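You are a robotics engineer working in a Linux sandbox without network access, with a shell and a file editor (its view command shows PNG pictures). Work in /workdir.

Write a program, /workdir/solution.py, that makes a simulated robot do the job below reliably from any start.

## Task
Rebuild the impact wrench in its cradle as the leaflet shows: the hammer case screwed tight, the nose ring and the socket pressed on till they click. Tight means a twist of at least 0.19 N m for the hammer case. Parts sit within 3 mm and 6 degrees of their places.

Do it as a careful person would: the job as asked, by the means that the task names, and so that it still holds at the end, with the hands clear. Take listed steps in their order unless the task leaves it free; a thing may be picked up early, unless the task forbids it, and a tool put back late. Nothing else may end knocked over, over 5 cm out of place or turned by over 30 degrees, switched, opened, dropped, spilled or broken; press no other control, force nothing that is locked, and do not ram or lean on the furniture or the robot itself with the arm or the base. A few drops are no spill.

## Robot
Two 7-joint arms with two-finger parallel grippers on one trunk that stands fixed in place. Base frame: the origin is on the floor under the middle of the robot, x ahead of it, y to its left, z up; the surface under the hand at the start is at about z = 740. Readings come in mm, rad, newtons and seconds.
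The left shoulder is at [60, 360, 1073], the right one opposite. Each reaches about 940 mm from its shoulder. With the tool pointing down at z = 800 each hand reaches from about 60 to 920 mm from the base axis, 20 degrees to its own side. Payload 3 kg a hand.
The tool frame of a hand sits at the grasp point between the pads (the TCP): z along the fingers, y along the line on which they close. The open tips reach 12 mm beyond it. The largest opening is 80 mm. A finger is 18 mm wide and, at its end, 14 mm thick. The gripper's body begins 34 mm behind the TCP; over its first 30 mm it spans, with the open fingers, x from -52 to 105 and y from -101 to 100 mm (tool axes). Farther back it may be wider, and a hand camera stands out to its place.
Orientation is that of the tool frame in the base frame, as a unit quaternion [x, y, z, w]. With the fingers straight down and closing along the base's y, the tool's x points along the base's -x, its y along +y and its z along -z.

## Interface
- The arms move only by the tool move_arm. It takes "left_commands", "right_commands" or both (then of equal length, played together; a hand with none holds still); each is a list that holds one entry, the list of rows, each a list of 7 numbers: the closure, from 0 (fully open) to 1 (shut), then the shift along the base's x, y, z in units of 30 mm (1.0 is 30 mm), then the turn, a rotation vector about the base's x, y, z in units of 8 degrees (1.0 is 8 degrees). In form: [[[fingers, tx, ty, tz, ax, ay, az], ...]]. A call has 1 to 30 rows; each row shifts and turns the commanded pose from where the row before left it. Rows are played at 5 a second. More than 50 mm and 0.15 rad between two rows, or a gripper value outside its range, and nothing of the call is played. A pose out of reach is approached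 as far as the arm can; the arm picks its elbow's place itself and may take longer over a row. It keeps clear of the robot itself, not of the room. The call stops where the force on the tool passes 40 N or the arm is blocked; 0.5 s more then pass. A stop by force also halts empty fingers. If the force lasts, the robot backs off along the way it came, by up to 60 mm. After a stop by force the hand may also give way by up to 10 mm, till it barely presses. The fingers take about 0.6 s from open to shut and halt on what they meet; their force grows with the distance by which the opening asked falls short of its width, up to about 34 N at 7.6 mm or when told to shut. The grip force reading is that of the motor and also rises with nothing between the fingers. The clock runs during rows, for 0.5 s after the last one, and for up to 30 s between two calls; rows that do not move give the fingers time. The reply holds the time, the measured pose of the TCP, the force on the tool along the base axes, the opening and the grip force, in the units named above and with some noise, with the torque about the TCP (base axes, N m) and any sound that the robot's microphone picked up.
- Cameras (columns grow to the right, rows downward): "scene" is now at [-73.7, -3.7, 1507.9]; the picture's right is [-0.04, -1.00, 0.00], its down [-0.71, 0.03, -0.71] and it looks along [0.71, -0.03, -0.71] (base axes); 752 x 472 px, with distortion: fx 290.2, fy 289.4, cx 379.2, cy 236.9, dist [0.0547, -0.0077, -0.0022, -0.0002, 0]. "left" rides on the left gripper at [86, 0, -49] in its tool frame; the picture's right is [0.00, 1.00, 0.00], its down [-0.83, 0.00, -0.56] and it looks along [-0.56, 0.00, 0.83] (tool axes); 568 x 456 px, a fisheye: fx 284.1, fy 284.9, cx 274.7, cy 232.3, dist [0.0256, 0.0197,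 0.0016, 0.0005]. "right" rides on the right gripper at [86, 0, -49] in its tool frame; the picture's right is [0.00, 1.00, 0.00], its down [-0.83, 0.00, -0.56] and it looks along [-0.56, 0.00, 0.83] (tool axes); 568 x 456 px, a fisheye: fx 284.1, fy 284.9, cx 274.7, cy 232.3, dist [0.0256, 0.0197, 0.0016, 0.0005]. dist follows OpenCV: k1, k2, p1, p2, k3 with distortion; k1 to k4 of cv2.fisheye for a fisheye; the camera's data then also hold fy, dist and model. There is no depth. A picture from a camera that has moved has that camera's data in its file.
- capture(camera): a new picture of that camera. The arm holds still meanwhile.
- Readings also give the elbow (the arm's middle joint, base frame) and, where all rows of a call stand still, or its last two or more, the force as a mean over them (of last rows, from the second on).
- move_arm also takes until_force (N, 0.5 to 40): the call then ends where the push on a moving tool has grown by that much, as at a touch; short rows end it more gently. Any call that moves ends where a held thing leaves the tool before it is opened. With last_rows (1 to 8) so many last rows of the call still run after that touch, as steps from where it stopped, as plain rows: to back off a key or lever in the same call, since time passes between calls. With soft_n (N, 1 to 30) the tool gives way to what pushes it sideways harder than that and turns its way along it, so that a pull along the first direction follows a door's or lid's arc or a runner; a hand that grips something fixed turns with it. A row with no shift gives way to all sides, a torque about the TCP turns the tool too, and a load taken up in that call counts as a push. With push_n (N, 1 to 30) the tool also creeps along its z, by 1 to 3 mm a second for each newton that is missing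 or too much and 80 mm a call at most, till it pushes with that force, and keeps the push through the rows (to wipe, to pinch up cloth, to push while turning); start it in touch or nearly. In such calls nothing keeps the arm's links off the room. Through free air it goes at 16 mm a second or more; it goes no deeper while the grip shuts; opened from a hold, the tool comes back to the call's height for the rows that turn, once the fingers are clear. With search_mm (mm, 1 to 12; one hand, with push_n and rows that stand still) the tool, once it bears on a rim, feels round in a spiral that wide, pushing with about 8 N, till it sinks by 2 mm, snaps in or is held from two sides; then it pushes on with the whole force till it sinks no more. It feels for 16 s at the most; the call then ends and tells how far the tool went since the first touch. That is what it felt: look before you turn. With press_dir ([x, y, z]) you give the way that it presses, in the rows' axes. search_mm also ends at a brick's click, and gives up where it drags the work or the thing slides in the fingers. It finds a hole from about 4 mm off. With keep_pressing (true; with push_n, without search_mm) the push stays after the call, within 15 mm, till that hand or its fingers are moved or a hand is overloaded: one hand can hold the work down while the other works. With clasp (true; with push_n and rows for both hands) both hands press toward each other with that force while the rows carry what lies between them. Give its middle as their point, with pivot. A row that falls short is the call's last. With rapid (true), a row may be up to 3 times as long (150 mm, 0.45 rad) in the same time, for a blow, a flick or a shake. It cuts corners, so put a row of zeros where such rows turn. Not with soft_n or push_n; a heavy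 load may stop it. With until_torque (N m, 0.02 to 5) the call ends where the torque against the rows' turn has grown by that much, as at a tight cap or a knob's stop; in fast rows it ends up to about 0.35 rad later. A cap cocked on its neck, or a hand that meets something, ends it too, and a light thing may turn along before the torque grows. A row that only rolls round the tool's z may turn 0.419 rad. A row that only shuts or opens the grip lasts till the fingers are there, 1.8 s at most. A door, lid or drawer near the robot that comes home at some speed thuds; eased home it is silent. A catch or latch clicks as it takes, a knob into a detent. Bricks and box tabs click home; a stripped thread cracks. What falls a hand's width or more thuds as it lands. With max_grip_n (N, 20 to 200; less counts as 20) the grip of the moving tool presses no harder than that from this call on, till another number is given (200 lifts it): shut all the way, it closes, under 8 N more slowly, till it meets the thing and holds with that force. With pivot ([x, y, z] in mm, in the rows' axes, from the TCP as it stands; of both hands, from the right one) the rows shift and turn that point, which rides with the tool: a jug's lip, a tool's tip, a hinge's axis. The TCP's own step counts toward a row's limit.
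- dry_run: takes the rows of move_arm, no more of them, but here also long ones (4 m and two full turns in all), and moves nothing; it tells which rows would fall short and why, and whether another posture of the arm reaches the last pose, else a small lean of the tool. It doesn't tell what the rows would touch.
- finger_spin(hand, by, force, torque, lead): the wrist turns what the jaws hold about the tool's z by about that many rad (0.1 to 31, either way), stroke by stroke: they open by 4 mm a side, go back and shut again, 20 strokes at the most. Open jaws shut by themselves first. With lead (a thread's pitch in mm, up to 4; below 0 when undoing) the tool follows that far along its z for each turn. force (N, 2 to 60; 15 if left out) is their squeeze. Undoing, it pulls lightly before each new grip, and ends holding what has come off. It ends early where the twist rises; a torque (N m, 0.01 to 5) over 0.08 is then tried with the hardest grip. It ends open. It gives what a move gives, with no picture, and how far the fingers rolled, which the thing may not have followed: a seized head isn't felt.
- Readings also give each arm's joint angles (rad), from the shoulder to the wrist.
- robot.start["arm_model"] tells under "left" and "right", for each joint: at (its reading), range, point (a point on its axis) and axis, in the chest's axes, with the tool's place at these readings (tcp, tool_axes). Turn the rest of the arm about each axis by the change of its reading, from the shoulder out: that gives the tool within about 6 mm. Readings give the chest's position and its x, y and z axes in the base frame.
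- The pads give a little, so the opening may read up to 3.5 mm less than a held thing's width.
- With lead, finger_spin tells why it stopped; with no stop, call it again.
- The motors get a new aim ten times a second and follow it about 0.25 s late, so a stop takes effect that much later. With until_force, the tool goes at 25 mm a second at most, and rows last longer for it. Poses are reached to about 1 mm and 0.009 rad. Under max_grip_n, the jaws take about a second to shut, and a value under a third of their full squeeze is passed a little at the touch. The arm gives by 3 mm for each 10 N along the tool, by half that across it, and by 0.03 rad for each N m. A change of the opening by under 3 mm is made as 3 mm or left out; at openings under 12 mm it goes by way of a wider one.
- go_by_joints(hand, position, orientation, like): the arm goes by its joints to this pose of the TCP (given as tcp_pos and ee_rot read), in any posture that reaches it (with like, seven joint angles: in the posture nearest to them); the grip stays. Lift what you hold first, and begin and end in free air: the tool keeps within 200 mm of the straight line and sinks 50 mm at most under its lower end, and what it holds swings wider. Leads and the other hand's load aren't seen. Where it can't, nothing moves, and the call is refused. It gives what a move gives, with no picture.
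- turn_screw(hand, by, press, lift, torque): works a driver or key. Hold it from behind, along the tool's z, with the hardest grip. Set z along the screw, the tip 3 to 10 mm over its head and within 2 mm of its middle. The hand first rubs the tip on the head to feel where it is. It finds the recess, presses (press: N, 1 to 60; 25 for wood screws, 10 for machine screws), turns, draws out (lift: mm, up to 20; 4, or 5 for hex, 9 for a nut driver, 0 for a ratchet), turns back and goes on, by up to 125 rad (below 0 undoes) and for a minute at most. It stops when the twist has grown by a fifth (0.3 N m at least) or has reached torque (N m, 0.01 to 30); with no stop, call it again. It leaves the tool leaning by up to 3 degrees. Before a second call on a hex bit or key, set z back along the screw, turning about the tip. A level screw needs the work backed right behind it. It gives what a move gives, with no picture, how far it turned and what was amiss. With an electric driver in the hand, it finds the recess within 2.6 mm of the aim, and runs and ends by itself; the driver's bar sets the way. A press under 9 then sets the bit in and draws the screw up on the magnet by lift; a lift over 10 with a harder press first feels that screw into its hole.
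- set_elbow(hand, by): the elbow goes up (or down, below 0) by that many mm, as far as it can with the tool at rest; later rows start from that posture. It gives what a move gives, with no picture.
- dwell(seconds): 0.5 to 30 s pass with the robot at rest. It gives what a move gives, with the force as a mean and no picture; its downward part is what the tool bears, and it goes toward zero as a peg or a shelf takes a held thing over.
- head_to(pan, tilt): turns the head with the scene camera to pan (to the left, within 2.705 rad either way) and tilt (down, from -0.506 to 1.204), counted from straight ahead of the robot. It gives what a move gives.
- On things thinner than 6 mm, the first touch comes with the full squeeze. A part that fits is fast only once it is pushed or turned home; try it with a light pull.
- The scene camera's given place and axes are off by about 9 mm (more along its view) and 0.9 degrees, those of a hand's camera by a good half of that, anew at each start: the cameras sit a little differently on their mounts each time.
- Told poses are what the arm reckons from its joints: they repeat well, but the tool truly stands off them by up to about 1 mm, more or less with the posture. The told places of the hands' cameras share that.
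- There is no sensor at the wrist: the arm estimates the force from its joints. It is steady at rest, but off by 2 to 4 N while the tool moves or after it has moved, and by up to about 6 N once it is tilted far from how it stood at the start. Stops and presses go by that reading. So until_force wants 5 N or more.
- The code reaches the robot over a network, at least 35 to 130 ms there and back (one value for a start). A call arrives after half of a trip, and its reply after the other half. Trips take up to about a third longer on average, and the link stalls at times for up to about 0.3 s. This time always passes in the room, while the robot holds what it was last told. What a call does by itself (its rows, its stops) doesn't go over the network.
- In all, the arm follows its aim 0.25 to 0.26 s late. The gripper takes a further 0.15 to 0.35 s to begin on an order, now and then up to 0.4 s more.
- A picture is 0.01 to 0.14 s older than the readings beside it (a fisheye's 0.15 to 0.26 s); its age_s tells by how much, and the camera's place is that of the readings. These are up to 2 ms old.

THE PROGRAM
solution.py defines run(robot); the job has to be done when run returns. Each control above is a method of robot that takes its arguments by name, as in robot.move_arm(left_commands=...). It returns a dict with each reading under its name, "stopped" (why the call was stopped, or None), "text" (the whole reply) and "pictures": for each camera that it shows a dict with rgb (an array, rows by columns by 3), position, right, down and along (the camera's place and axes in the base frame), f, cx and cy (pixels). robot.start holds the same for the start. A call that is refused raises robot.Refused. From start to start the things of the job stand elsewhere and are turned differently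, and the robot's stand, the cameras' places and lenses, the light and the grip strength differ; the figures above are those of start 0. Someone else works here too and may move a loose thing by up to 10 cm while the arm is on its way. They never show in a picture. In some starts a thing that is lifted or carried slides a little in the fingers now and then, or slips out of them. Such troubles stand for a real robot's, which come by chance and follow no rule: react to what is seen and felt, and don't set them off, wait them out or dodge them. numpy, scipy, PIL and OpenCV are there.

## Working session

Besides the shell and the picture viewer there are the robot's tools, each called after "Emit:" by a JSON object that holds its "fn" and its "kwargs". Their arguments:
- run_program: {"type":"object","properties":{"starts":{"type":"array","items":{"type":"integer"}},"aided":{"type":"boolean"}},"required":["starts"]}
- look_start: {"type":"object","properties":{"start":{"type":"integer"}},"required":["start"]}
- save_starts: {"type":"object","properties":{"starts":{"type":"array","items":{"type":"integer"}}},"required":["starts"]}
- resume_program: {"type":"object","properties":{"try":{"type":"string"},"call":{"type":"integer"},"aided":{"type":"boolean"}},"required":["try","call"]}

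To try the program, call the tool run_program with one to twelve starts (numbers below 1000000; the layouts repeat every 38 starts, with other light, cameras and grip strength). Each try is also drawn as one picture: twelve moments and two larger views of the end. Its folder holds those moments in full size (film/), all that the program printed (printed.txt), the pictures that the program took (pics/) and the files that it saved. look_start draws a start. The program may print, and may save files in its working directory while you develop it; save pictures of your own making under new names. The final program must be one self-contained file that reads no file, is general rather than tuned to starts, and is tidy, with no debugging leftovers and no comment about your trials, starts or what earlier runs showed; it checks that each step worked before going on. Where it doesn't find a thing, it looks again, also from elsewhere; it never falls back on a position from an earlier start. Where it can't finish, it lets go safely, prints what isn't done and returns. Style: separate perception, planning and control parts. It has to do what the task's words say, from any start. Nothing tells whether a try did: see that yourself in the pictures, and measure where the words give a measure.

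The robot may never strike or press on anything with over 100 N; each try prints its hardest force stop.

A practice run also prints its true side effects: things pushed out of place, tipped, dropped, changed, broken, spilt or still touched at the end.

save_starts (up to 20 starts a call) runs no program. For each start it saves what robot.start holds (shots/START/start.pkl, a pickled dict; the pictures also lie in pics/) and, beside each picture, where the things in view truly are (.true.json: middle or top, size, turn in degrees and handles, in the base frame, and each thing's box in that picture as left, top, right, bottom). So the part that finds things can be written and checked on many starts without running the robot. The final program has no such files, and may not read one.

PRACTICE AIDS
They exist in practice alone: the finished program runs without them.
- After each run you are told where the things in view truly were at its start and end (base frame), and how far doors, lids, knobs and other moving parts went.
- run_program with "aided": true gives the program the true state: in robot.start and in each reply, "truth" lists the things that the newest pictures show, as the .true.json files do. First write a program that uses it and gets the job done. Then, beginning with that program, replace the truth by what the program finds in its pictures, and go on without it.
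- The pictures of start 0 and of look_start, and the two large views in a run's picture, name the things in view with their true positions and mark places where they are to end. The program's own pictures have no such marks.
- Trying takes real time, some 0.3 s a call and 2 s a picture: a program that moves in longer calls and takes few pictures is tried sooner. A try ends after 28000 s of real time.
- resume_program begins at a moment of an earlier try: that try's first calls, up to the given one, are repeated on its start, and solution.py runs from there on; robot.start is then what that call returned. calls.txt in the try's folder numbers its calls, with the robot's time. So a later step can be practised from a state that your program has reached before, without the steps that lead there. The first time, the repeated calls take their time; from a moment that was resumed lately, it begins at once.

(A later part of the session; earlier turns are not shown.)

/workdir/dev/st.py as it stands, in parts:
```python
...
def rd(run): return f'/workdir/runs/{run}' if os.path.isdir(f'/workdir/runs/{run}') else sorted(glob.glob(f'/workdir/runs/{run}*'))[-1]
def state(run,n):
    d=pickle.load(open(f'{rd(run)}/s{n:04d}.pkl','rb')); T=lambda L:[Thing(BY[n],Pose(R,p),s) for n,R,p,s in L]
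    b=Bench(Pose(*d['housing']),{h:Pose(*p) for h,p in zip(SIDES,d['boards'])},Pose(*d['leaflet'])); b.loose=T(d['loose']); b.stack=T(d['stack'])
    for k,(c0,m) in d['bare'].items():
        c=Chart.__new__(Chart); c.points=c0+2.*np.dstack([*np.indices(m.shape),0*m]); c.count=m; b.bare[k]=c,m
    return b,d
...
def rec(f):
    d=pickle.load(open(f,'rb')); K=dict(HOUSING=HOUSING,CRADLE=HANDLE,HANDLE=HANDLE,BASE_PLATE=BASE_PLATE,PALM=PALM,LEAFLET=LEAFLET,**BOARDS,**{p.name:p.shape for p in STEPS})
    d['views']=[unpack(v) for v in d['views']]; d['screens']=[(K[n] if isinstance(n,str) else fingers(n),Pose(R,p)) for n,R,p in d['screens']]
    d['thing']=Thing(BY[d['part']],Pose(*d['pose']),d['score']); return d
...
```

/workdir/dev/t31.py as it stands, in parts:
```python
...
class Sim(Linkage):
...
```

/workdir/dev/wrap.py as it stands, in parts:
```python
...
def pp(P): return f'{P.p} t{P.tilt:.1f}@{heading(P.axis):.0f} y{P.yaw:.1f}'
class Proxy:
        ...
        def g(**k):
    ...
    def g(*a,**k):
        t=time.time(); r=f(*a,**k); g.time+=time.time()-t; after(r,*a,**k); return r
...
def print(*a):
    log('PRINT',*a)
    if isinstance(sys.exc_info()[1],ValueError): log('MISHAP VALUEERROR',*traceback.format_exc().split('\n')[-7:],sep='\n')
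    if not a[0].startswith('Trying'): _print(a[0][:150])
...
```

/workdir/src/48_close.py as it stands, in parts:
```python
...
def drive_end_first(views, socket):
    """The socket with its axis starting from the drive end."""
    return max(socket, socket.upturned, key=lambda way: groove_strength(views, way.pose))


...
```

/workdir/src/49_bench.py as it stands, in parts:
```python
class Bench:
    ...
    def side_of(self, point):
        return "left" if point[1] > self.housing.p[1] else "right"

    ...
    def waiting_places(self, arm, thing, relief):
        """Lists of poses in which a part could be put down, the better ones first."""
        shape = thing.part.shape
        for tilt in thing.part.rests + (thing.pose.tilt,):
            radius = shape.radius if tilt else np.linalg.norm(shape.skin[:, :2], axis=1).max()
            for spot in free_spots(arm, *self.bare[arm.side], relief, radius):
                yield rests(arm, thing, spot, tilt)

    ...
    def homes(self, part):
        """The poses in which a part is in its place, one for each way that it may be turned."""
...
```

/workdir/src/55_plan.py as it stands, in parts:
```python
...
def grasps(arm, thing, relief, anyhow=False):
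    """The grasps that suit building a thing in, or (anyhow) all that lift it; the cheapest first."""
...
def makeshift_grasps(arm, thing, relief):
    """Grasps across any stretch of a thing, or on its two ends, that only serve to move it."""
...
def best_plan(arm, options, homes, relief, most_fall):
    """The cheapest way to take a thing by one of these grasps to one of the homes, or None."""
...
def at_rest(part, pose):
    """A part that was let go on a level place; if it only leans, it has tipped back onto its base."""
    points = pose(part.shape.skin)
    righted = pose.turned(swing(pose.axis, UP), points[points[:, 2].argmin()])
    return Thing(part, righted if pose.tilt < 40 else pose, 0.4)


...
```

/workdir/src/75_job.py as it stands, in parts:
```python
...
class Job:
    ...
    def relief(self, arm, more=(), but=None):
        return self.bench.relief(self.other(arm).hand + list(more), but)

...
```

```bash
cd /workdir; cat dev/t31.py; cat dev/t54.py; cat dev/st.py; ls -la --time-style=full-iso runs/042_start64 | sort -k7 | tail -8; ls -la --time-style=full-iso runs/042_start65 | sort -k7 | head -4
```

```text
from st import *
S0=pickle.load(open('/workdir/shots/0/start.pkl','rb'))
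class Sim(Linkage):
    def __init__(s,side):
        super().__init__(side,S0['arm_model'][side],S0['chest position']); s.q=np.array(S0[side+'_joint angles']); s.aim=s.rest_tool; s.sw=0; s.n=0; s.t=0
    posture=property(lambda s:s.q)
    def run(s,r,tag):
        if not r.stops: s.q=s.follow(s.q,r.path)[-1]
        else:
            if os.environ.get('V'): print('   swing',tag,s.q,'>',r.stops[-1][1],[round(p.p[2]) for p in r.path])
            s.q=s.follow(r.stops[-1][1],r.path[1:]*2)[-1]; s.sw+=1
        s.aim=r.path[-1]
    def go(s,final,rel,short=0.,load=None,tag=''):
        t=time.time(); s.clearance=18 if load else 12
        s.riders=np.vstack([PALM.coarse_skin,fingers(80 if not load else round(load.part.waist[0])).skin]+([load.pose(load.part.shape.coarse_skin)] if load else []))
        r=plan_route(s,final.shifted(short),final,rel); s.n+=1; s.t+=time.time()-t
        if r is None:
            hub=open_air(s,b.housing); h=plan_route(s,hub,hub,rel); print('   detour',tag,'' if h else 'FORCED'); s.run(h or straight_route(s,hub,rel),'hub'); r=plan_route(s,final.shifted(short),final,rel)
        if r is None: print('   NO ROUTE',tag,s.q,pp(s.aim),pp(final),s.best_posture(final,rel)); s.q=s.best_posture(final,rel)[0]; s.aim=final.shifted(short); return
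        s.run(r,tag)
    def carry(s,p,rel,relth,up,tag):
        tool=p.setting.tool
        s.go(p.grasp.tool,relth,-50*p.grasp.tool.axis,tag='grasp '+tag); s.q=s.follow(s.q,[p.grasp.tool]*2)[-1]; s.aim=p.grasp.tool
        s.go(tool,rel,up*UP,p.grasp.load,tag='set '+tag)
        s.aim=tool.shifted(-50*tool.axis); s.q=s.follow(s.q,[tool,s.aim,s.aim])[-1]
if __name__=='__main__':
  for run in sys.argv[1:]:
    f=sorted(glob.glob(rd(run if '_' in run else f'sim{run}_')+'/s0*.pkl'))[0]
    b,d=state(run if '_' in run else f'sim{run}_',int(f[-8:-4])); print(run); t00=time.time(); A={s:Sim(s) for s in SIDES}
    while len(b.stack)<17:
        part=STEPS[len(b.stack)]; th=next((t for t in b.loose if t.part is part),None)
        if th is None: b.stack.append(Thing(part,b.homes(part)[0])); continue
        side=b.side_of(th.middle); arm=A[side]; other=A['left' if side=='right' else 'right']
        W=station(other,b.housing,b.relief()); hand=[(fingers(80),W),(PALM,W)]; other.go(W,b.relief(),tag='park')
        t0=time.time(); V=viewpoints(arm,th,b.relief(hand),b.screens(th)); tv=time.time()-t0
        if not V: print('   no viewpoints',part.name,th.middle)
        for v in V: arm.go(v,b.relief(hand),tag='view '+part.name)
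        for hop in range(4):
            t0=time.time(); rel=b.relief(hand,th); p=best_plan(arm,grasps(arm,th,rel),b.homes(part),rel,part.fall)
            if p:
                tool=p.setting.tool
                if p.cost>11 or hop or os.environ.get('V'): print(f'   {part.name:14} {th.middle.round()} t{th.pose.tilt:.0f} cost {p.cost:.1f} lean {lean_of(p.grasp.tool):.0f}>{lean_of(tool):.0f} contact {pad_contact(part,p.grasp.load.pose.inv())} fall {p.setting.fall:.1f} yaw {arm.wrist_turn(p.grasp.tool)[0]:.0f}>{arm.wrist_turn(tool)[0]:.0f} {tv:.1f}+{time.time()-t0:.1f}s')
                arm.carry(p,rel,b.relief(hand),b.entry(part,p.setting.home)+16,part.name)
                break
            p=relocation(arm,th,b.waiting_places(arm,th,b.relief()),b.homes(part),rel)
            if not p:
                sh=best_shove(arm,th,rel); print('   SHOVE' if sh else '   STUCK',part.name,th.middle.round(),f't{th.pose.tilt:.0f}@{heading(th.pose.axis):.0f}',sh and (sh.shift,sh.tool.p,round(sh.opening),round(sh.cost,1)))
                if not sh: break
                th.pose=th.pose.shifted(.85*sh.shift); continue
            print(f'   hop {part.name} {th.middle.round()} t{th.pose.tilt:.0f}@{heading(th.pose.axis):.0f} lean {lean_of(p.grasp.tool):.0f} -> {pp(p.setting.home)} cost {p.cost:.1f} {time.time()-t0:.0f}s'); arm.carry(p,rel,b.relief(hand),20,'hop '+part.name); th.pose=at_rest(part,p.setting.home).pose
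            for v in viewpoints(arm,th,b.relief(hand),b.screens(th)): arm.go(v,b.relief(hand),tag='view '+part.name)
        b.loose.remove(th); b.stack.append(Thing(part,b.homes(part)[0]))
    print('  ',{s:(a.n,a.sw,round(a.t,1)) for s,a in A.items()},f'{time.time()-t00:.0f}s')
from t31 import *
run,n=sys.argv[1],int(sys.argv[2])
b,d=state(run,n); part=b.next_part; th=next(t for t in b.loose if t.part is part); arm=Sim(b.side_of(th.middle))
if len(sys.argv)>3:
    r=rec(f'{rd(run)}/v{int(sys.argv[3]):04d}_rec.pkl'); th.pose=r['thing'].pose
print(th.middle,pp(th.pose))
rel=b.relief(but=th); t=time.time(); G=sorted(makeshift_grasps(arm,th,rel),key=lambda g:g.cost); print(len(G),time.time()-t)
for g in G[:12]: print(f'{g.cost:.1f} w{g.load.width} lean {lean_of(g.tool):.0f}',g.tool.p,g.tool.axis,f'yaw {arm.wrist_turn(g.tool)[0]:.0f}',arm.best_posture(g.tool,rel)[1])
p=relocation(arm,th,b.waiting_places(arm,th,b.relief()),b.homes(part),rel); print(p and (p.cost,p.grasp.load.width,pp(p.grasp.tool),pp(p.setting.home),pp(p.setting.tool)),time.time()-t)
t=time.time(); s=best_shove(arm,th,rel); print('shove',s and (s.cost,pp(s.tool),s.opening,s.shift),time.time()-t)
from env import *
BY={p.name:p for p in STEPS}
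def pp(P): return f'{P.p} t{P.tilt:.1f}@{heading(P.axis):.0f} y{P.yaw:.1f}'
def rd(run): return f'/workdir/runs/{run}' if os.path.isdir(f'/workdir/runs/{run}') else sorted(glob.glob(f'/workdir/runs/{run}*'))[-1]
def state(run,n):
    d=pickle.load(open(f'{rd(run)}/s{n:04d}.pkl','rb')); T=lambda L:[Thing(BY[n],Pose(R,p),s) for n,R,p,s in L]
    b=Bench(Pose(*d['housing']),{h:Pose(*p) for h,p in zip(SIDES,d['boards'])},Pose(*d['leaflet'])); b.loose=T(d['loose']); b.stack=T(d['stack'])
    for k,(c0,m) in d['bare'].items():
        c=Chart.__new__(Chart); c.points=c0+2.*np.dstack([*np.indices(m.shape),0*m]); c.count=m; b.bare[k]=c,m
    return b,d
def unpack(d):
    v=View.__new__(View); v.__dict__.update(d); v.rgb=cv2.imdecode(d['rgb'],1); v.tool=Pose(*d['tool']); v.camera=Pose(*d['camera']); v.eye=v.camera.p; return v
def rec(f):
    d=pickle.load(open(f,'rb')); K=dict(HOUSING=HOUSING,CRADLE=HANDLE,HANDLE=HANDLE,BASE_PLATE=BASE_PLATE,PALM=PALM,LEAFLET=LEAFLET,**BOARDS,**{p.name:p.shape for p in STEPS})
    d['views']=[unpack(v) for v in d['views']]; d['screens']=[(K[n] if isinstance(n,str) else fingers(n),Pose(R,p)) for n,R,p in d['screens']]
    d['thing']=Thing(BY[d['part']],Pose(*d['pose']),d['score']); return d
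def recs(run,pat='*'): return sorted(glob.glob(f'{rd(run)}/v{pat}.pkl'))
-rw-r--r--   1 agent agent   68177 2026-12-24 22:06:49.926679769 +0000 t0367_drive_1.png
-rw-r--r--   1 agent agent  648891 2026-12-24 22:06:57.973727530 +0000 v0371_rec.pkl
-rw-r--r--   1 agent agent   52988 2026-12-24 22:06:57.982702153 +0000 t0371_rec_0.png
-rw-r--r--   1 agent agent   54974 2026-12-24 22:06:57.990331405 +0000 t0371_rec_1.png
-rw-r--r--   1 agent agent   34217 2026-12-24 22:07:04.141945328 +0000 log.txt
drwxr-xr-x   2 agent agent   12288 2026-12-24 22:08:59.041950820 +0000 pics
drwxr-xr-x   2 agent agent    4096 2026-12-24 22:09:20.385951841 +0000 film
drwxr-xr-x   4 agent agent   12288 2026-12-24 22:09:24.373952031 +0000 .
total 77656
-rw-r--r--   1 agent agent    9248 1970-01-01 00:00:00.000000000 +0000 calls.txt
-rw-r--r--   1 agent agent 1468202 1970-01-01 00:00:00.000000000 +0000 film.png
-rw-r--r--   1 agent agent  138479 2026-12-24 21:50:35.031374644 +0000 solution.py
```

```bash
cd /workdir; cat src/49_bench.py src/60_control.py
```

```text
class Bench:
    """What is known: the housing, the fixed things, the loose parts and those built in so far."""

    def __init__(self, housing, boards, leaflet):
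        self.housing, self.boards = housing, boards
        self.fixtures = [(HOUSING, housing), (HANDLE, housing), (LEAFLET, leaflet)]
        self.loose, self.stack, self.barred = [], [], []
        self.bare = {}

    @property
    def grounds(self):
        """What parts may lie on, besides the table."""
        return [(BOARDS[side], pose) for side, pose in self.boards.items()] + [(BASE_PLATE, self.housing)]

    @cached_property
    def ground(self):
        return Relief(self.grounds + self.fixtures, self.housing.p[1] - WALL_FROM_BORE)

    @property
    def work(self):
        """The housing and all that is in it."""
        return [(HOUSING, self.housing)] + [thing.solid for thing in self.stack]

    def relief(self, more=(), but=None):
        solids = [thing.solid for thing in self.loose + self.stack if thing is not but] + list(more)
        return Relief(solids, self.ground.wall_y, self.ground, self.barred)

    def screens(self, thing):
        """The solids that may hide a thing."""
        near = [other.solid for other in self.loose + self.stack
                if other is not thing and np.linalg.norm((other.middle - thing.middle)[:2]) < 130]
        return near + self.grounds + self.fixtures[:2]

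    def neighbours(self, thing):
        """The loose things that may keep the fingers from a thing, the nearest first."""
        gaps = {other: other.part.shape.distance(other.pose.local(thing.pose(thing.part.shape.skin))).min()
                for other in self.loose if other is not thing}
        return [other for other in sorted(gaps, key=gaps.get) if gaps[other] < 50]

    def on_work(self, thing):
        return np.linalg.norm((thing.middle - self.housing.p)[:2]) < 35

    def side_of(self, point):
        return "left" if point[1] > self.housing.p[1] else "right"

    def area(self, side):
        """The box (x from, x to, y from, y to) in which an arm looks for parts."""
        x, y = self.housing.p[:2]
        return (x - 190, x + 330, *sorted([y - 20 * SIDES[side], y + 620 * SIDES[side]]))

    @property
    def next_part(self):
        return STEPS[len(self.stack)]

    @property
    def missing(self):
        """The parts that are neither built in nor known to lie somewhere."""
        return list((Counter(STEPS[len(self.stack):]) - Counter(thing.part for thing in self.loose)).elements())

    def add(self, thing, home, fast):
        """Counts a thing as built in if it is fast and at home, else as loose. Tells which."""
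        done = fast and is_home(thing, home)
        (self.stack if done else self.loose).append(thing)
        return done

    def follow_carrier(self, views, planet):
        """Corrects the pose of the carrier, which may have given way to a planet, and of those that it bears."""
        carrier = self.latest(CARRIER.name)
        seen = refit(views, carrier, self.screens(carrier) + [planet.solid], (1, 1, 0.1), (0.1, 0.1, 2))
        motion = seen.pose @ carrier.pose.inv()
        for thing in self.stack[self.stack.index(carrier):] if seen.score > 0.42 else ():
            thing.pose = motion @ thing.pose

    def verify_stack(self, views):
        """Takes the tallest part, and those after it, off the stack if it no longer stands there."""
        if views and self.stack and not self.latest(CASE.name):
            tallest = max(self.stack, key=lambda thing: thing.pose.p[2] + thing.part.shape.height)
            others = [(HOUSING, self.housing)] + [thing.solid for thing in self.stack if thing is not tallest]
            if refit(views, tallest, others, (0.5, 0.5, 0.5), (0.5, 0.5, 3)).score < 0.25:
                del self.stack[self.stack.index(tallest):]

    def explore(self, side, views, wanted, tumbled):
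        """Adds those of the wanted parts that the views show to the loose ones, and notes the bare places."""
        def odd():
            return oddness(chart, self.grounds, self.fixtures + [thing.solid for thing in self.loose + self.stack])

        chart = Chart(views, self.area(side), TABLE + 13, self.work + self.fixtures[1:])
        self.loose += find_parts(views, chart, odd(), wanted, tumbled, self.work + self.fixtures[1:2])
        self.bare[side] = chart, (cv2.GaussianBlur(odd(), (0, 0), 2.5) < 0.5) & (chart.count > 1)

    def review(self, side, views):
        """Finds the board anew, forgets the things that are gone from their places and searches for what is missing."""
        board = find_board(views, half_chart(views, self.housing, side), BOARDS[side])
        if board.score > 0.3:
            self.boards[side] = board.pose
            vars(self).pop("ground", None)
        for thing in list(self.loose):
            near = best_views(views, thing.middle, 0.5 * thing.part.shape.radius)
            if len(near) > 1 and self.side_of(thing.middle) == side:
                self.loose.remove(thing)
                seen = refit(near, thing, ())
                still_there = seen.score * tone_match(near, seen.part, seen.pose) > max(0.36, 0.6 * thing.score)
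                if still_there and seen.part in self.missing:
                    self.loose.append(seen)
        self.explore(side, views, self.missing, True)

    def waiting_places(self, arm, thing, relief):
        """Lists of poses in which a part could be put down, the better ones first."""
        shape = thing.part.shape
        for tilt in thing.part.rests + (thing.pose.tilt,):
            radius = shape.radius if tilt else np.linalg.norm(shape.skin[:, :2], axis=1).max()
            for spot in free_spots(arm, *self.bare[arm.side], relief, radius):
                yield rests(arm, thing, spot, tilt)

    def latest(self, name):
        return next((thing for thing in reversed(self.stack) if thing.part.name == name), None)

    def entry(self, part, home):
        """How far above its home a part is just clear of the work."""
        return max(0.0, -self.relief().gap(home(part.shape.skin), 3))

    def homes(self, part):
        """The poses in which a part is in its place, one for each way that it may be turned."""
        mate = self.latest(part.mate)
        middle = mate.pose(mate.part.shape.height * UP) if mate else self.housing.p
        yaw = self.housing.yaw + (part.yaw or 0)
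        if part is PLANET:
            taken = [thing.middle for thing in self.stack if thing.part is PLANET]
            pins = [mate.pose((*pin, mate.part.shape.height)) for pin in PINS]
            middle = max((pin for pin in pins if all(np.linalg.norm((pin - p)[:2]) > 8 for p in taken)),
                         key=lambda pin: pin @ level(yaw))
        elif part in (CAM_SHAFT, SOCKET):
            yaw = mate.pose.yaw
        place = (*middle[:2], self.housing.p[2] + part.seat)
        period = {SOCKET: 90, PLANET: 5}.get(part, part.shape.period or 15)
        return [Pose(turn(UP, yaw + more), place) for more in range(0, 360, period)]
# ======================================================================
# Control
# ======================================================================

class Mishap(Exception):
    """Something did not go as planned, but the step may be tried anew."""


class Refusal(Mishap):
    """A move could not even be begun."""


class GiveUp(Exception):
    """The job cannot be finished."""


class Arm(Linkage):
    """One arm with its gripper and camera. Poses are in the bench's frame, offset from the arm's own."""

    def __init__(self, robot, side, readings):
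        super().__init__(side, readings["arm_model"][side], readings["chest position"])
        self.robot, self.readings = robot, readings
        self.mount, self.table_tone = NOMINAL_MOUNT, np.zeros(3)
        self.offset, self.bias, self.told_shift = np.zeros((3, 3))
        self.asked_opening, self.load, self.drift, self.heard_click = 80.0, None, np.zeros(3), False
        self.aim = self.pose

    def read(self, name):
        return self.readings[f"{self.side}_{name}"]

    @property
    def pose(self):
        turned = Rotation.from_quat(self.read("ee_rot")).as_matrix()
        return Pose(turned, self.read("tcp_pos") + self.bias + self.offset)

    @property
    def posture(self):
        return np.array(self.read("joint angles"))

    @property
    def opening(self):
        return float(self.read("gripper_width"))

    @property
    def hand(self):
        """The gripper as solids."""
        return [(fingers(round(self.opening)), self.pose), (PALM, self.pose)]

    @property
    def riders(self):
        """Points all over the hand and its load, in the tool's frame."""
        load = self.load
        front = load.pose(load.part.shape.coarse_skin) if load else fingers(round(self.asked_opening)).skin
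        return np.vstack([PALM.coarse_skin, fingers(round(self.opening)).skin, front])

    @property
    def clearance(self):
        return 18 if self.load else 12

    def shift_frame(self, by, views):
        self.offset, self.aim = self.offset + by, self.aim.shifted(by)
        for view in views:
            view.shift(by)

    def align_readings(self, views):
        """Makes the readings of the tool and the told places of its camera agree."""
        told_shift, bias = reading_errors(views)
        for view in views:
            view.shift(view.tool.R @ (self.told_shift - told_shift))
        self.aim, self.bias, self.told_shift = self.aim.shifted(bias - self.bias), bias, told_shift

    def call(self, control, **arguments):
        try:
            return getattr(self.robot, control)(**arguments)
        except self.robot.Refused as refusal:
            raise Refusal(f"the robot refused a call ({refusal})") from refusal

    def rows(self, path, pace=45.0, still=0):
        """The rows that lead from the present aim through these poses, pace mm a row at most."""
        rows, start, closure = [], self.aim, 1 - self.asked_opening / 80
        for goal in path:
            shift, spin = goal.p - start.p, Rotation.from_matrix(goal.R @ start.R.T).as_rotvec()
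            n = int(np.ceil(max(np.linalg.norm(shift) / pace, np.linalg.norm(spin) / min(0.14, pace / 100), 1e-6)))
            rows += [[closure, *(shift / 30 / n), *(spin / np.radians(8) / n)]] * n
            start = goal
        return [[float(x) for x in row] for row in rows + [[closure, 0, 0, 0, 0, 0, 0]] * still]

    def note(self, reply, aim=None):
        """Takes in a reply and tells whether the tool got to the aim, which is kept close to the reading."""
        self.readings.update({key: value for key, value in reply.items() if key != "pictures"})
        self.heard_click |= any(sound in str(reply.get("heard")) for sound in ("snap", "click"))
        self.aim = pose = self.pose
        if aim is None or reply["stopped"]:
            return False
        short, askew = aim.p - pose.p, Rotation.from_matrix(aim.R @ pose.R.T).magnitude()
        self.aim = Pose(aim.R if askew < 0.007 else pose.R, pose.p + np.clip(short, -0.6, 0.6))
        return np.linalg.norm(short) < 6 and askew < 0.04

    def move(self, *path, pace=45.0, still=0, **options):
        """Goes through the poses. True if the tool arrived without a stop."""
        rows = self.rows(path, pace, still)
        for first in range(0, len(rows), 30):
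            reply = self.call("move_arm", **{f"{self.side}_commands": [rows[first:first + 30]]}, **options)
            if reply["stopped"]:
                break
        return self.note(reply, path[-1] if path else self.aim)

    def travel(self, route):
        """Follows a route and comes to rest. True if the tool arrived."""
        if route is None:
            raise Refusal("there is no way")
        if not route.stops:
            return self.move(*route.path, still=4)
        top, goal = route.path
        swung = self.move(top, still=1) and all(self.swing_to(*stop) for stop in route.stops)
        return swung and self.move(goal, still=4)

    def swing_to(self, goal, posture):
        reply = self.call("go_by_joints", hand=self.side, position=(goal.p - self.bias - self.offset).tolist(),
                          orientation=Rotation.from_matrix(goal.R).as_quat().tolist(), like=posture.tolist())
        return self.note(reply, goal)

    def settle(self, goal, pace=6.0):
        """Goes to a pose close by as exactly as the arm can."""
        for leeway in (0.65, 0.8, np.inf):
            arrived = self.move(goal, pace=pace, still=3)
            if not arrived or np.abs(goal.p - self.pose.p)[:2].max() < leeway:
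                return arrived
            self.aim = Pose(self.aim.R, self.pose.p)

    def sink(self, depth, force):
        """Goes slowly straight down, until the push has grown by the force."""
        self.move(self.aim.shifted(-depth * UP), pace=1.3, still=2, until_force=force)

    def wiggle(self, middle, force):
        """Presses down while it turns to and fro, and circles a little, about the upright through a point."""
        path = [self.aim.turned(turn(UP, angle), middle).shifted(0.7 * level(bearing))
                for angle, bearing in ((4, 0), (8, 90), (0, 180), (-8, 270), (-4, 0))]
        self.move(*path, self.aim, pace=2.5, still=2, push_n=force, press_dir=(-UP).tolist())

    def back_off(self, way):
        self.move(self.aim.shifted(-way * self.aim.axis), pace=10, still=4)

    def set_opening(self, width):
        """Sets the opening that the next rows ask for."""
        self.asked_opening = float(np.clip(width, 0, 80))

    def open_to(self, width):
        self.set_opening(width)
        self.move(still=4)

    def grip(self, load):
        """Shuts the fingers on a thing, whose pose is given in the tool's frame."""
        self.load, self.heard_click = load, False
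        self.set_opening(load.width - load.part.squeeze)
        if not self.move(still=4):
            self.move(self.aim.shifted(0.8 * UP), still=4)
        self.check_load()

    def check_load(self):
        if self.load and not -5 < self.opening - self.load.width < 2:
            name, self.load = self.load.part.name, None
            self.open_to(min(self.opening + 10, 80))
            raise Mishap(f"the fingers do not hold the {name}")

    def let_go(self, way):
        self.open_to(self.load.width + 6)
        self.load = None
        self.back_off(way)

    def spin(self, angle, torque, pitch):
        """Screws what stands between the fingers. True if it bears the torque and hardly turns any more."""
        reply = self.call("finger_spin", hand=self.side, by=angle, force=15, torque=torque if angle > 0 else 2 * torque,
                          lead=float(np.copysign(pitch, angle)))
        self.note(reply)
        self.set_opening(self.opening)
        return "rose to the torque" in str(reply["stopped"]) and abs(reply["fingers rolled"]) < 1

    def look(self):
        view = View(self.call("capture", camera=self.side)["pictures"][self.side], self.opening, self.mount)
        view.table_tone, view.misfit = self.table_tone, view.tool.p - self.read("tcp_pos")
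        view.shift(self.offset - view.tool.R @ self.told_shift)
        return view


def move_together(arms, goals, still=0):
    """Moves the arms at once."""
    count = max(len(arm.rows([goal])) for arm, goal in zip(arms, goals)) + still
    rows = [arm.rows([goal], still=count - len(arm.rows([goal]))) for arm, goal in zip(arms, goals)]
    for first in range(0, count, 30):
        reply = arms[0].call("move_arm", **{f"{arm.side}_commands": [own[first:first + 30]]
                                            for arm, own in zip(arms, rows)})
        if reply["stopped"]:
            break
    for arm, goal in zip(arms, goals):
        arm.note(reply, goal)
```

```bash
cd /workdir/dev; cat > t63.py <<'E'
from t31 import *
import cProfile,pstats
run,n=sys.argv[1],int(sys.argv[2])
b,d=state(run,n); part=b.next_part; th=next(t for t in b.loose if t.part is part); arm=Sim(b.side_of(th.middle))
r=rec(f'{rd(run)}/v{int(sys.argv[3]):04d}_rec.pkl'); th.pose=drive_end_first(r['views'],r['thing']).pose
print(th.middle,pp(th.pose),flush=True)
rel=b.relief(but=th); t=time.time()
p=best_plan(arm,grasps(arm,th,rel),b.homes(part),rel,part.fall); print(p and p.cost,time.time()-t,flush=True)
options = grasps(arm, th, rel, anyhow=True) + makeshift_grasps(arm, th, rel); options.sort(key=lambda g:g.cost); print(len(options),time.time()-t,flush=True)
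for poses in b.waiting_places(arm,th,b.relief()):
    plan=best_plan(arm,options,poses,rel,3); print(pp(poses[0]),len(poses),plan and plan.cost,time.time()-t,flush=True)
    if plan:
        w=at_rest(part,plan.setting.home); q=best_plan(arm,grasps(arm,w,rel),b.homes(part),rel,part.fall); print('   ',q and q.cost,time.time()-t,flush=True)
        if q: break
E
timeout 500 python3 t63.py 042_start64 363 371; grep -n "def \|plan" wrap.py | head -60
```

```text
[ 705.44 -376.04  761.51] [ 707.94 -359.72  770.91] t119.6@-99 y-97.7
None 0.3118009567260742
793 2.1380562782287598
[ 593.77 -136.96  740.  ] t0.0@178 y-156.3 18 None 2.295775890350342
[ 699.77 -186.96  748.83] t0.0@170 y-163.8 18 None 2.4189581871032715
[565.77 -64.96 740.  ] t0.0@-175 y-148.7 18 None 2.543801784515381
[ 597.14 -121.25  753.4 ] t90.0@-156 y-155.0 5 8.290284284593843 2.8155856132507324
    12.10596809939323 2.8986432552337646
9:def log(*a,**k): builtins.print(*a,file=LOG,**k)
11:def pp(P): return f'{P.p} t{P.tilt:.1f}@{heading(P.axis):.0f} y{P.yaw:.1f}'
13:    def __init__(s,r): s._r=r; s.n=CFG.get('call',0); s.start=r.start; s.Refused=r.Refused; s.truth={}
14:    def __getattr__(s,name):
16:        def g(**k):
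28:def tile(v,c,s,pts=None,n=280,gamma=.65):
37:def pack(v): return dict(rgb=cv2.imencode('.png',v.rgb)[1],focal=v.focal,centre=v.centre,dist=v.dist,tool=(v.tool.R,v.tool.p),camera=(v.camera.R,v.camera.p),opening=v.opening,table_tone=v.table_tone)
38:def names(solids):
41:def record(tag,views,t,screens,**more):
47:def hook(name,after):
49:    def g(*a,**k):
52:def caller(): return sys._getframe(3).f_code.co_name
56:def _held(r,v,part,held,sc):
61:def register(v,*a):
64:hook('best_plan',lambda r,arm,*a:log('  plan',r and f'cost {r.cost:.1f} grasp {r.grasp.tool.p} lean {lean_of(r.grasp.tool):.0f} yaw {arm.wrist_turn(r.grasp.tool)[0]:.0f} home {pp(r.setting.home)} fall {r.setting.fall:.1f}'))
69:hook('plan_route',lambda r,a,g,f,rel:r is None and log('  NO ROUTE',a.posture,pp(a.aim),pp(f),a.best_posture(f,rel)) or r and r.stops and log('  swing',a.posture,'>',r.stops[-1][1]))
74:def _init(s,*a): Exception.__init__(s,*a); log('  MISHAP',*a)
76:def save(job):
83:def restore(job,f):
96:def advance(job):
103:def map_bench(arms,views,red):
106:def review(b,side,views):
110:def _j(job,robot):
115:def print(*a):
119:def run(robot):
```

```bash
cd /workdir; for r in runs/042_*; do echo $r $(stat -c %y $r/solution.py | cut -c12-19) first $(stat -c %y $r/views.pkl | cut -c12-19) log $(stat -c %y $r/log.txt | cut -c12-19) pics $(stat -c %y $r/pics | cut -c12-19) film $(stat -c %y $r/film | cut -c12-19) $(du -sm $r | cut -f1); done; ls -la runs/042_start64/printed.txt runs/042_start66/printed.txt; df -h /workdir | tail -1; cat dev/wrap.py | head -30; cat runs/042_start66/printed.txt | head -5
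```

```text
runs/042_start59 21:50:14 first 21:56:13 log 22:12:47 pics 22:12:45 film 22:13:10 145
runs/042_start60 21:50:13 first 21:54:52 log 22:11:10 pics 22:11:08 film 22:11:33 154
runs/042_start61 21:50:14 first 21:54:54 log 22:11:56 pics 22:11:54 film 22:12:20 153
runs/042_start62 21:49:55 first 21:53:37 log 22:11:27 pics 22:11:25 film 22:11:52 147
runs/042_start63 21:49:56 first 21:54:06 log 23:07:58 pics 23:07:52 film 23:09:11 513
runs/042_start64 21:49:55 first 21:54:29 log 22:07:04 pics 22:08:59 film 22:09:20 124
runs/042_start65 21:50:35 first 21:55:04 log 22:11:35 pics 22:11:33 film 22:11:59 137
runs/042_start66 21:50:37 first 21:54:43 log 22:10:02 pics 22:10:00 film 22:10:22 112
runs/042_start67 21:49:56 first 21:54:48 log 22:10:32 pics 22:10:30 film 22:10:54 137
runs/042_start68 21:50:37 first 21:55:28 log 22:11:47 pics 22:11:44 film 22:12:09 123
runs/042_start69 21:50:36 first 21:54:41 log 22:11:13 pics 22:11:11 film 22:11:36 153
runs/042_start70 21:50:15 first 21:55:45 log 22:11:33 pics 22:11:31 film 22:11:58 121
-rw-r--r-- 1 agent agent  0 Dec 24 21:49 runs/042_start64/printed.txt
-rw-r--r-- 1 agent agent 23 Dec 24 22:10 runs/042_start66/printed.txt
/dev/vda        252G   14G   68G  18% /


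# ---------------------------------------------------------------- development wrapper
import os,sys,json,pickle,time,traceback
np.set_printoptions(precision=2,suppress=True,linewidth=170)
CFG=json.load(open('/workdir/dev/cfg.json')) if os.path.exists('/workdir/dev/cfg.json') else {}
LOG=open('log.txt','w',buffering=1); T0=time.time()
import builtins
def log(*a,**k): builtins.print(*a,file=LOG,**k)
BY={p.name:p for p in STEPS}
def pp(P): return f'{P.p} t{P.tilt:.1f}@{heading(P.axis):.0f} y{P.yaw:.1f}'
class Proxy:
    def __init__(s,r): s._r=r; s.n=CFG.get('call',0); s.start=r.start; s.Refused=r.Refused; s.truth={}
    def __getattr__(s,name):
        f=getattr(s._r,name)
        def g(**k):
            rep=f(**k); s.n+=1
            for t in rep.get('truth') or []: s.truth[t['name'],len([1 for x in rep['truth'][:rep['truth'].index(t)] if x['name']==t['name']])]=t
            if name!='capture':
                h=k.get('hand') or ('left' if 'left_commands' in k else 'right'); rows=len(k.get(h+'_commands',[[]])[0])
                o={a:b for a,b in k.items() if not a.endswith('commands') and a not in('hand','like','position','orientation')}
                extra={a:b for a,b in rep.items() if not a.startswith(('left','right','chest','head')) and a not in('clock','text','pictures','truth') and not a.startswith(('stopped','hardest','stops so'))}
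                if name=='dry_run': log(f'   #{s.n} dry',rep['text'][:300])
                else: log(f"   #{s.n} {name[:6]} {h[0]}{rows} {o or ''} {np.array(rep[h+'_tcp_pos'])} F{np.array(rep[h+'_contact_force'])} w{rep[h+'_gripper_width']} E{rep[h+'_elbow'][1]:.0f},{rep[h+'_elbow'][2]:.0f} q{rep[h+'_joint angles'][4]:.1f},{rep[h+'_joint angles'][5]:.1f}",(rep['stopped'] or '').replace('the force on the tool changed by as much as was asked; the commanded pose now lies on the row\'s line, as far along as the tool got','touch'),extra or '')
                if name not in('move_arm','dry_run','go_by_joints') or k.get('until_force',0)>20: log('      ',rep['text'].split('head pan')[-1][:400].replace('\n',' | '))
            return rep
        return g
def tile(v,c,s,pts=None,n=280,gamma=.65):
    c=np.array(c,float); z=unit(c-v.eye); x=unit(np.cross(z,UP)); y=np.cross(z,x)
    a=np.linspace(-s,s,n); uv=v.project(c+a[None,:,None]*x+a[:,None,None]*y)
The wrench is rebuilt.
```

```bash
cd /workdir; grep -n "while " src/*.py; cat src/50_space.py; free -m; nproc; ls -la --time-style=full-iso runs/042_start64/pics | tail -4; dmesg 2>/dev/null | tail -5
```

```text
src/55_plan.py:292:    while len(spots) < count and np.isfinite(merit.max()):
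src/60_control.py:136:        """Presses down while it turns to and fro, and circles a little, about the upright through a point."""
src/75_job.py:389:        while len(self.bench.stack) < len(STEPS):
# ======================================================================
# Planning: free room and the arms' postures
# ======================================================================

HOVER = 50.0


def tool_axes(yaw=0.0, lean=0.0):
    """The tool pointing down, then leaning its tip away from the camera's side, then turned."""
    return turn(UP, yaw) @ turn((0, 1, 0), -lean) @ np.diag([-1.0, 1.0, -1.0])


def camera_at(point, yaw=0.0, lean=0.0):
    """The tool's pose that puts its camera at a point."""
    R = tool_axes(yaw, lean)
    return Pose(R, point - R @ NOMINAL_MOUNT.p)


def lean_of(tool):
    return angle_between(tool.axis, -UP)


class Relief:
    """What is in an arm's way: the heights of all things on a grid of 1 mm, the wall, and poses that have failed."""

    CORNER, SIZE = np.array([200, -900]), np.array([1000, 1800])

    def __init__(self, solids, wall_y, base=None, barred=()):
        self.wall_y, self.barred = wall_y, barred
        self.top = np.full(self.SIZE, TABLE, np.float32) if base is None else base.top.copy()
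        for shape, pose in solids:
            points = pose(shape.fine_skin)
            np.maximum.at(self.top, self._cells(points), points[:, 2].astype(np.float32))
        self._widened = {}

    def _cells(self, points):
        return tuple(np.clip(np.rint(points[:, :2] - self.CORNER).astype(int), 0, self.SIZE - 1).T)

    def heights(self, points, margin):
        """The top of whatever is within margin (sideways) of each point."""
        if margin not in self._widened:
            self._widened[margin] = cv2.dilate(self.top, disc(margin))
        return self._widened[margin][self._cells(points)]

    def gap(self, points, margin):
        """How far the points may sink before one is within margin of something."""
        return float(np.min(points[:, 2] - self.heights(points, margin)))

    def hand_gap(self, tool, opening, margin=2):
        """How far the hand may sink; the body keeps more distance than the fingers."""
        return min(self.gap(tool(fingers(opening).skin), margin), self.gap(tool(PALM.coarse_skin), margin + 5) - 3)

    def bars(self, tool):
        """Whether a pose is like one that has failed, at or a little before that one."""
        return any(np.trace(tool.R.T @ other.R) > 2.88 and np.linalg.norm((tool.p - other.p)[:2])
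                   < 15 + 50 * np.linalg.norm(tool.axis[:2]) for other in self.barred)

    def raised(self, tool, clearance=14):
        """The pose, lifted until the open hand is well clear."""
        return tool.shifted(max(0.0, clearance - self.hand_gap(tool, 80, 14)) * UP)


class Linkage:
    """An arm's joints, after the robot's own model of them. A posture is a row of seven angles."""

    # The underside of a ball that is as thick as the links.
    BELLY = 55 * np.array([-UP] + [share * level(a) - drop * UP for share, drop in ((0.8, 0.6), (1, 0))
                                   for a in range(0, 360, 45)])

    def __init__(self, side, model, chest):
        self.side, self.outward = side, np.array([0.0, SIDES[side], 0.0])
        self.rest, self.limits, self.axes = (np.array(model[key]) for key in ("at", "range", "axis"))
        self.points = np.add(model["point"], chest)
        self.rest_tool = Pose(np.array(model["tool_axes"]).T, np.add(model["tcp"], chest))
        self.shoulder = self.points[0]

    def wrist_turn(self, tool):
        """The tool's yaw, counted on from the middle of the wrist's range, and how far it is from there."""
        middle = heading(tool.p - 150 * tool.axis - self.shoulder) - 45 * SIDES[self.side]
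        yaw = heading(-(swing(tool.axis, -UP) @ tool.R)[:, 0])
        return middle + wrap(yaw - middle), abs(wrap(yaw - middle))

    def may_reach(self, tool):
        """A quick guess whether the arm is long enough and the wrist turns far enough."""
        wrist = tool.p - 207 * tool.axis - self.shoulder
        along = wrist @ tool.axis
        stretch = np.hypot(along, np.linalg.norm(wrist - along * tool.axis) - 88)
        return 260 < stretch < 717 and self.wrist_turn(tool)[1] < 160

    def frames(self, postures):
        """For each posture: the tool's axes and place, and a point and the direction of each joint's axis."""
        R, shift, points, axes = np.tile(np.eye(3), (len(postures), 1, 1)), 0, [], []
        for point, axis, angles in zip(self.points, self.axes, (postures - self.rest).T):
            points.append(R @ point + shift)
            axes.append(R @ axis)
            R = R @ Rotation.from_rotvec(np.outer(angles, axis)).as_matrix()
            shift = points[-1] - R @ point
        return R @ self.rest_tool.R, R @ self.rest_tool.p + shift, np.array(points), np.array(axes)

    def solve(self, postures, tool, rounds=4, roll=1.0):
        """The postures, brought to a pose by the least turning, as the arm does it; and which of them got there."""
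        ease = np.r_[np.ones(6), roll]
        for _ in range(rounds):
            R, p, points, axes = self.frames(postures)
            miss = np.c_[(tool.p - p) / 300, Rotation.from_matrix(tool.R @ R.transpose(0, 2, 1)).as_rotvec()]
            rates = np.dstack([np.cross(axes, p - points) / 300, axes]).transpose(1, 0, 2) * ease[:, None]
            damped = rates.transpose(0, 2, 1) @ rates + 1e-3 * np.eye(6)
            step = (rates @ np.linalg.solve(damped, miss[..., None]))[..., 0]
            postures = postures + ease * step / np.maximum(1, np.linalg.norm(step, axis=1) / 0.5)[:, None]
        return postures, np.linalg.norm(miss, axis=1) < 0.01

    def follow(self, posture, path):
        """The postures that the arm takes by itself along a path of poses."""
        postures = [posture[None]]
        for pose in path:
            postures.append(self.solve(postures[-1], pose)[0])
        return np.vstack(postures[1:])

    def strain(self, postures, relief):
        """How awkward each posture is; infinite at a joint's end, or with a link too near a thing or the wall."""
        R, p, points, axes = self.frames(postures)
        elbow, wrist = points[3], points[4]
        forearm = ((0, 0), (0, 75), (95, 0), (95, 75), (190, 35), (290, 0))
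        middles = np.array([p - 207 * R[..., 2], elbow + 55 * axes[3], elbow - 55 * axes[3]]
                           + [wrist + SIDES[self.side] * (back * axes[4] - bulge * axes[5]) for back, bulge in forearm])
        links = (middles[:, :, None] + self.BELLY).transpose(1, 0, 2, 3).reshape(len(p), -1, 3)
        gap = (links[..., 2] - relief.heights(links.reshape(-1, 3), 16).reshape(len(p), -1)).min(1)
        to_wall = np.minimum(links[..., 1].min(1), p[:, 1] + (R[:, 1] @ PALM.coarse_skin.T).min(1)) - relief.wall_y
        room = np.minimum(postures - self.limits[:, 0], self.limits[:, 1] - postures)
        straightness = np.maximum(1.15 - postures[:, 3], 0)
        elbow_up = elbow[:, 2] > self.shoulder[2] - 220 * straightness
        usable = (gap > 12) & (to_wall > 10) & (room.min(1) > 0.12) & (straightness < 0.63) & elbow_up
        cost = (4 * np.maximum(0.45 - room, 0).sum(1) + 2.5 * axes[3][:, 2] ** 2 + (postures[:, 4] / 3) ** 2
                + np.maximum(50 - to_wall, 0) / 15 + 10 * np.maximum(straightness - 0.3, 0))
        return np.where(usable, cost, np.inf)

    def best_posture(self, tool, relief, near=None):
        """The least awkward posture for a pose and for drawing back from it, rather one close to near; its strain."""
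        azimuth = np.radians(heading(tool.p - 150 * tool.axis - self.shoulder)) * self.axes[0, 2]
        wrists = ((0, 0.9), (0, -0.2), (1.2, 0.8), (-1.2, 0.8), (2.2, 0.5), (-2.2, 0.5))
        seeds = np.array([(azimuth - 0.55 * swivel, 0.7, swivel, 1.7, *wrist, -0.8)
                          for swivel, wrist in product((0, 0.6, -0.6, 1.2, -1.2), wrists)])
        postures, met = self.solve(seeds, tool, 12, roll=10)
        middle = self.limits.mean(1)
        postures = middle + np.radians(wrap(np.degrees(postures - middle)))
        drawn_back = self.solve(postures, tool.shifted(-HOVER * tool.axis), 3)[0]
        strain = np.where(met, self.strain(np.r_[postures, drawn_back], relief).reshape(2, -1).max(0), np.inf)
        best = np.argmin(strain + (0 if near is None else 0.1 * np.linalg.norm(postures - near, axis=1)))
        return postures[best], strain[best]


@dataclass
class Route:
    """Poses to go through in straight lines; after the first, a swing by the joints through (pose, posture) stops."""
    path: list
    stops: list = ()


def straight_route(arm, goal, relief):
    """A route in straight lines on which the hand and its load pass over everything."""
    start, riders = arm.aim, arm.riders
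    first, last = (arm.wrist_turn(tool)[0] for tool in (start, goal))
    count = 1 + int(max(np.linalg.norm((goal.p - start.p)[:2]) / 24, abs(last - first) / 7.5,
                        angle_between(start.axis, goal.axis) / 6))
    poses = []
    for share in np.linspace(0, 1, count + 1):
        lean = swing(-UP, unit(start.axis + share * (goal.axis - start.axis)))
        poses.append(Pose(lean @ tool_axes(first + share * (last - first)), start.p + share * (goal.p - start.p)))
    heights = np.array([pose.p[2] + max(0.0, arm.clearance - relief.gap(pose(riders), 16)) for pose in poses])
    heights = np.minimum(np.maximum.accumulate(heights), np.maximum.accumulate(heights[::-1])[::-1])
    return Route([Pose(pose.R, (*pose.p[:2], z)) for pose, z in zip(poses, heights)] + [goal])


def joint_route(arm, goal, posture, relief):
    """The lowest route that rises, swings into the posture by the joints and sinks; or None."""
    riders = arm.riders
    for rises in sorted(product((0, 25, 55, 90, 130, 180), repeat=2), key=sum):
        tops = [end.shifted(rise * UP) for end, rise in zip((arm.aim, goal), rises)]
        first, last = (arm.follow(angles, [top] * 2)[-1] for angles, top in zip((arm.posture, posture), tops))
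        between = np.linspace(first, last, 1 + 18 * (1 + int(np.abs(last - first).max() / 1.2)))
        R, p, _, _ = arm.frames(between)
        points = (riders @ R.transpose(0, 2, 1) + p[:, None]).reshape(-1, 3)
        if relief.gap(points, 16) > arm.clearance + 6 and stays_usable(arm.strain(between, relief)):
            stops = [(Pose(R[k], p[k]), between[k]) for k in range(18, len(between) - 1, 18)]
            return Route([tops[0], goal], stops + [(tops[1], last)])
    return None


def stays_usable(strains):
    """Whether a row of postures, which may begin with unusable ones, soon is usable and stays so."""
    usable = np.isfinite(strains)
    return usable[min(usable.argmax(), len(usable) // 3):].all()


def plan_route(arm, goal, final, relief):
    """A route to goal that leaves the arm in a good posture for going on to final; None if there is none."""
    posture, least = arm.best_posture(final, relief, arm.posture)
    straight = straight_route(arm, goal, relief)
    strains = arm.strain(arm.follow(arm.posture, straight.path + [final]), relief)
    straight = straight if stays_usable(strains) else None
    if straight and strains[-1] < least + 0.6 or np.isinf(least):
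        return straight
    return joint_route(arm, goal, posture, relief) or straight
               total        used        free      shared  buff/cache   available
Mem:            3984         386        2944          13         913        3598
Swap:              0           0           0
2
-rw-r--r-- 1 agent agent    269 1970-01-01 00:00:00.000000000 +0000 415_right.json
-rw-r--r-- 1 agent agent 291425 1970-01-01 00:00:00.000000000 +0000 415_right.png
-rw-r--r-- 1 agent agent    272 1970-01-01 00:00:00.000000000 +0000 417_right.json
-rw-r--r-- 1 agent agent 305809 1970-01-01 00:00:00.000000000 +0000 417_right.png
```

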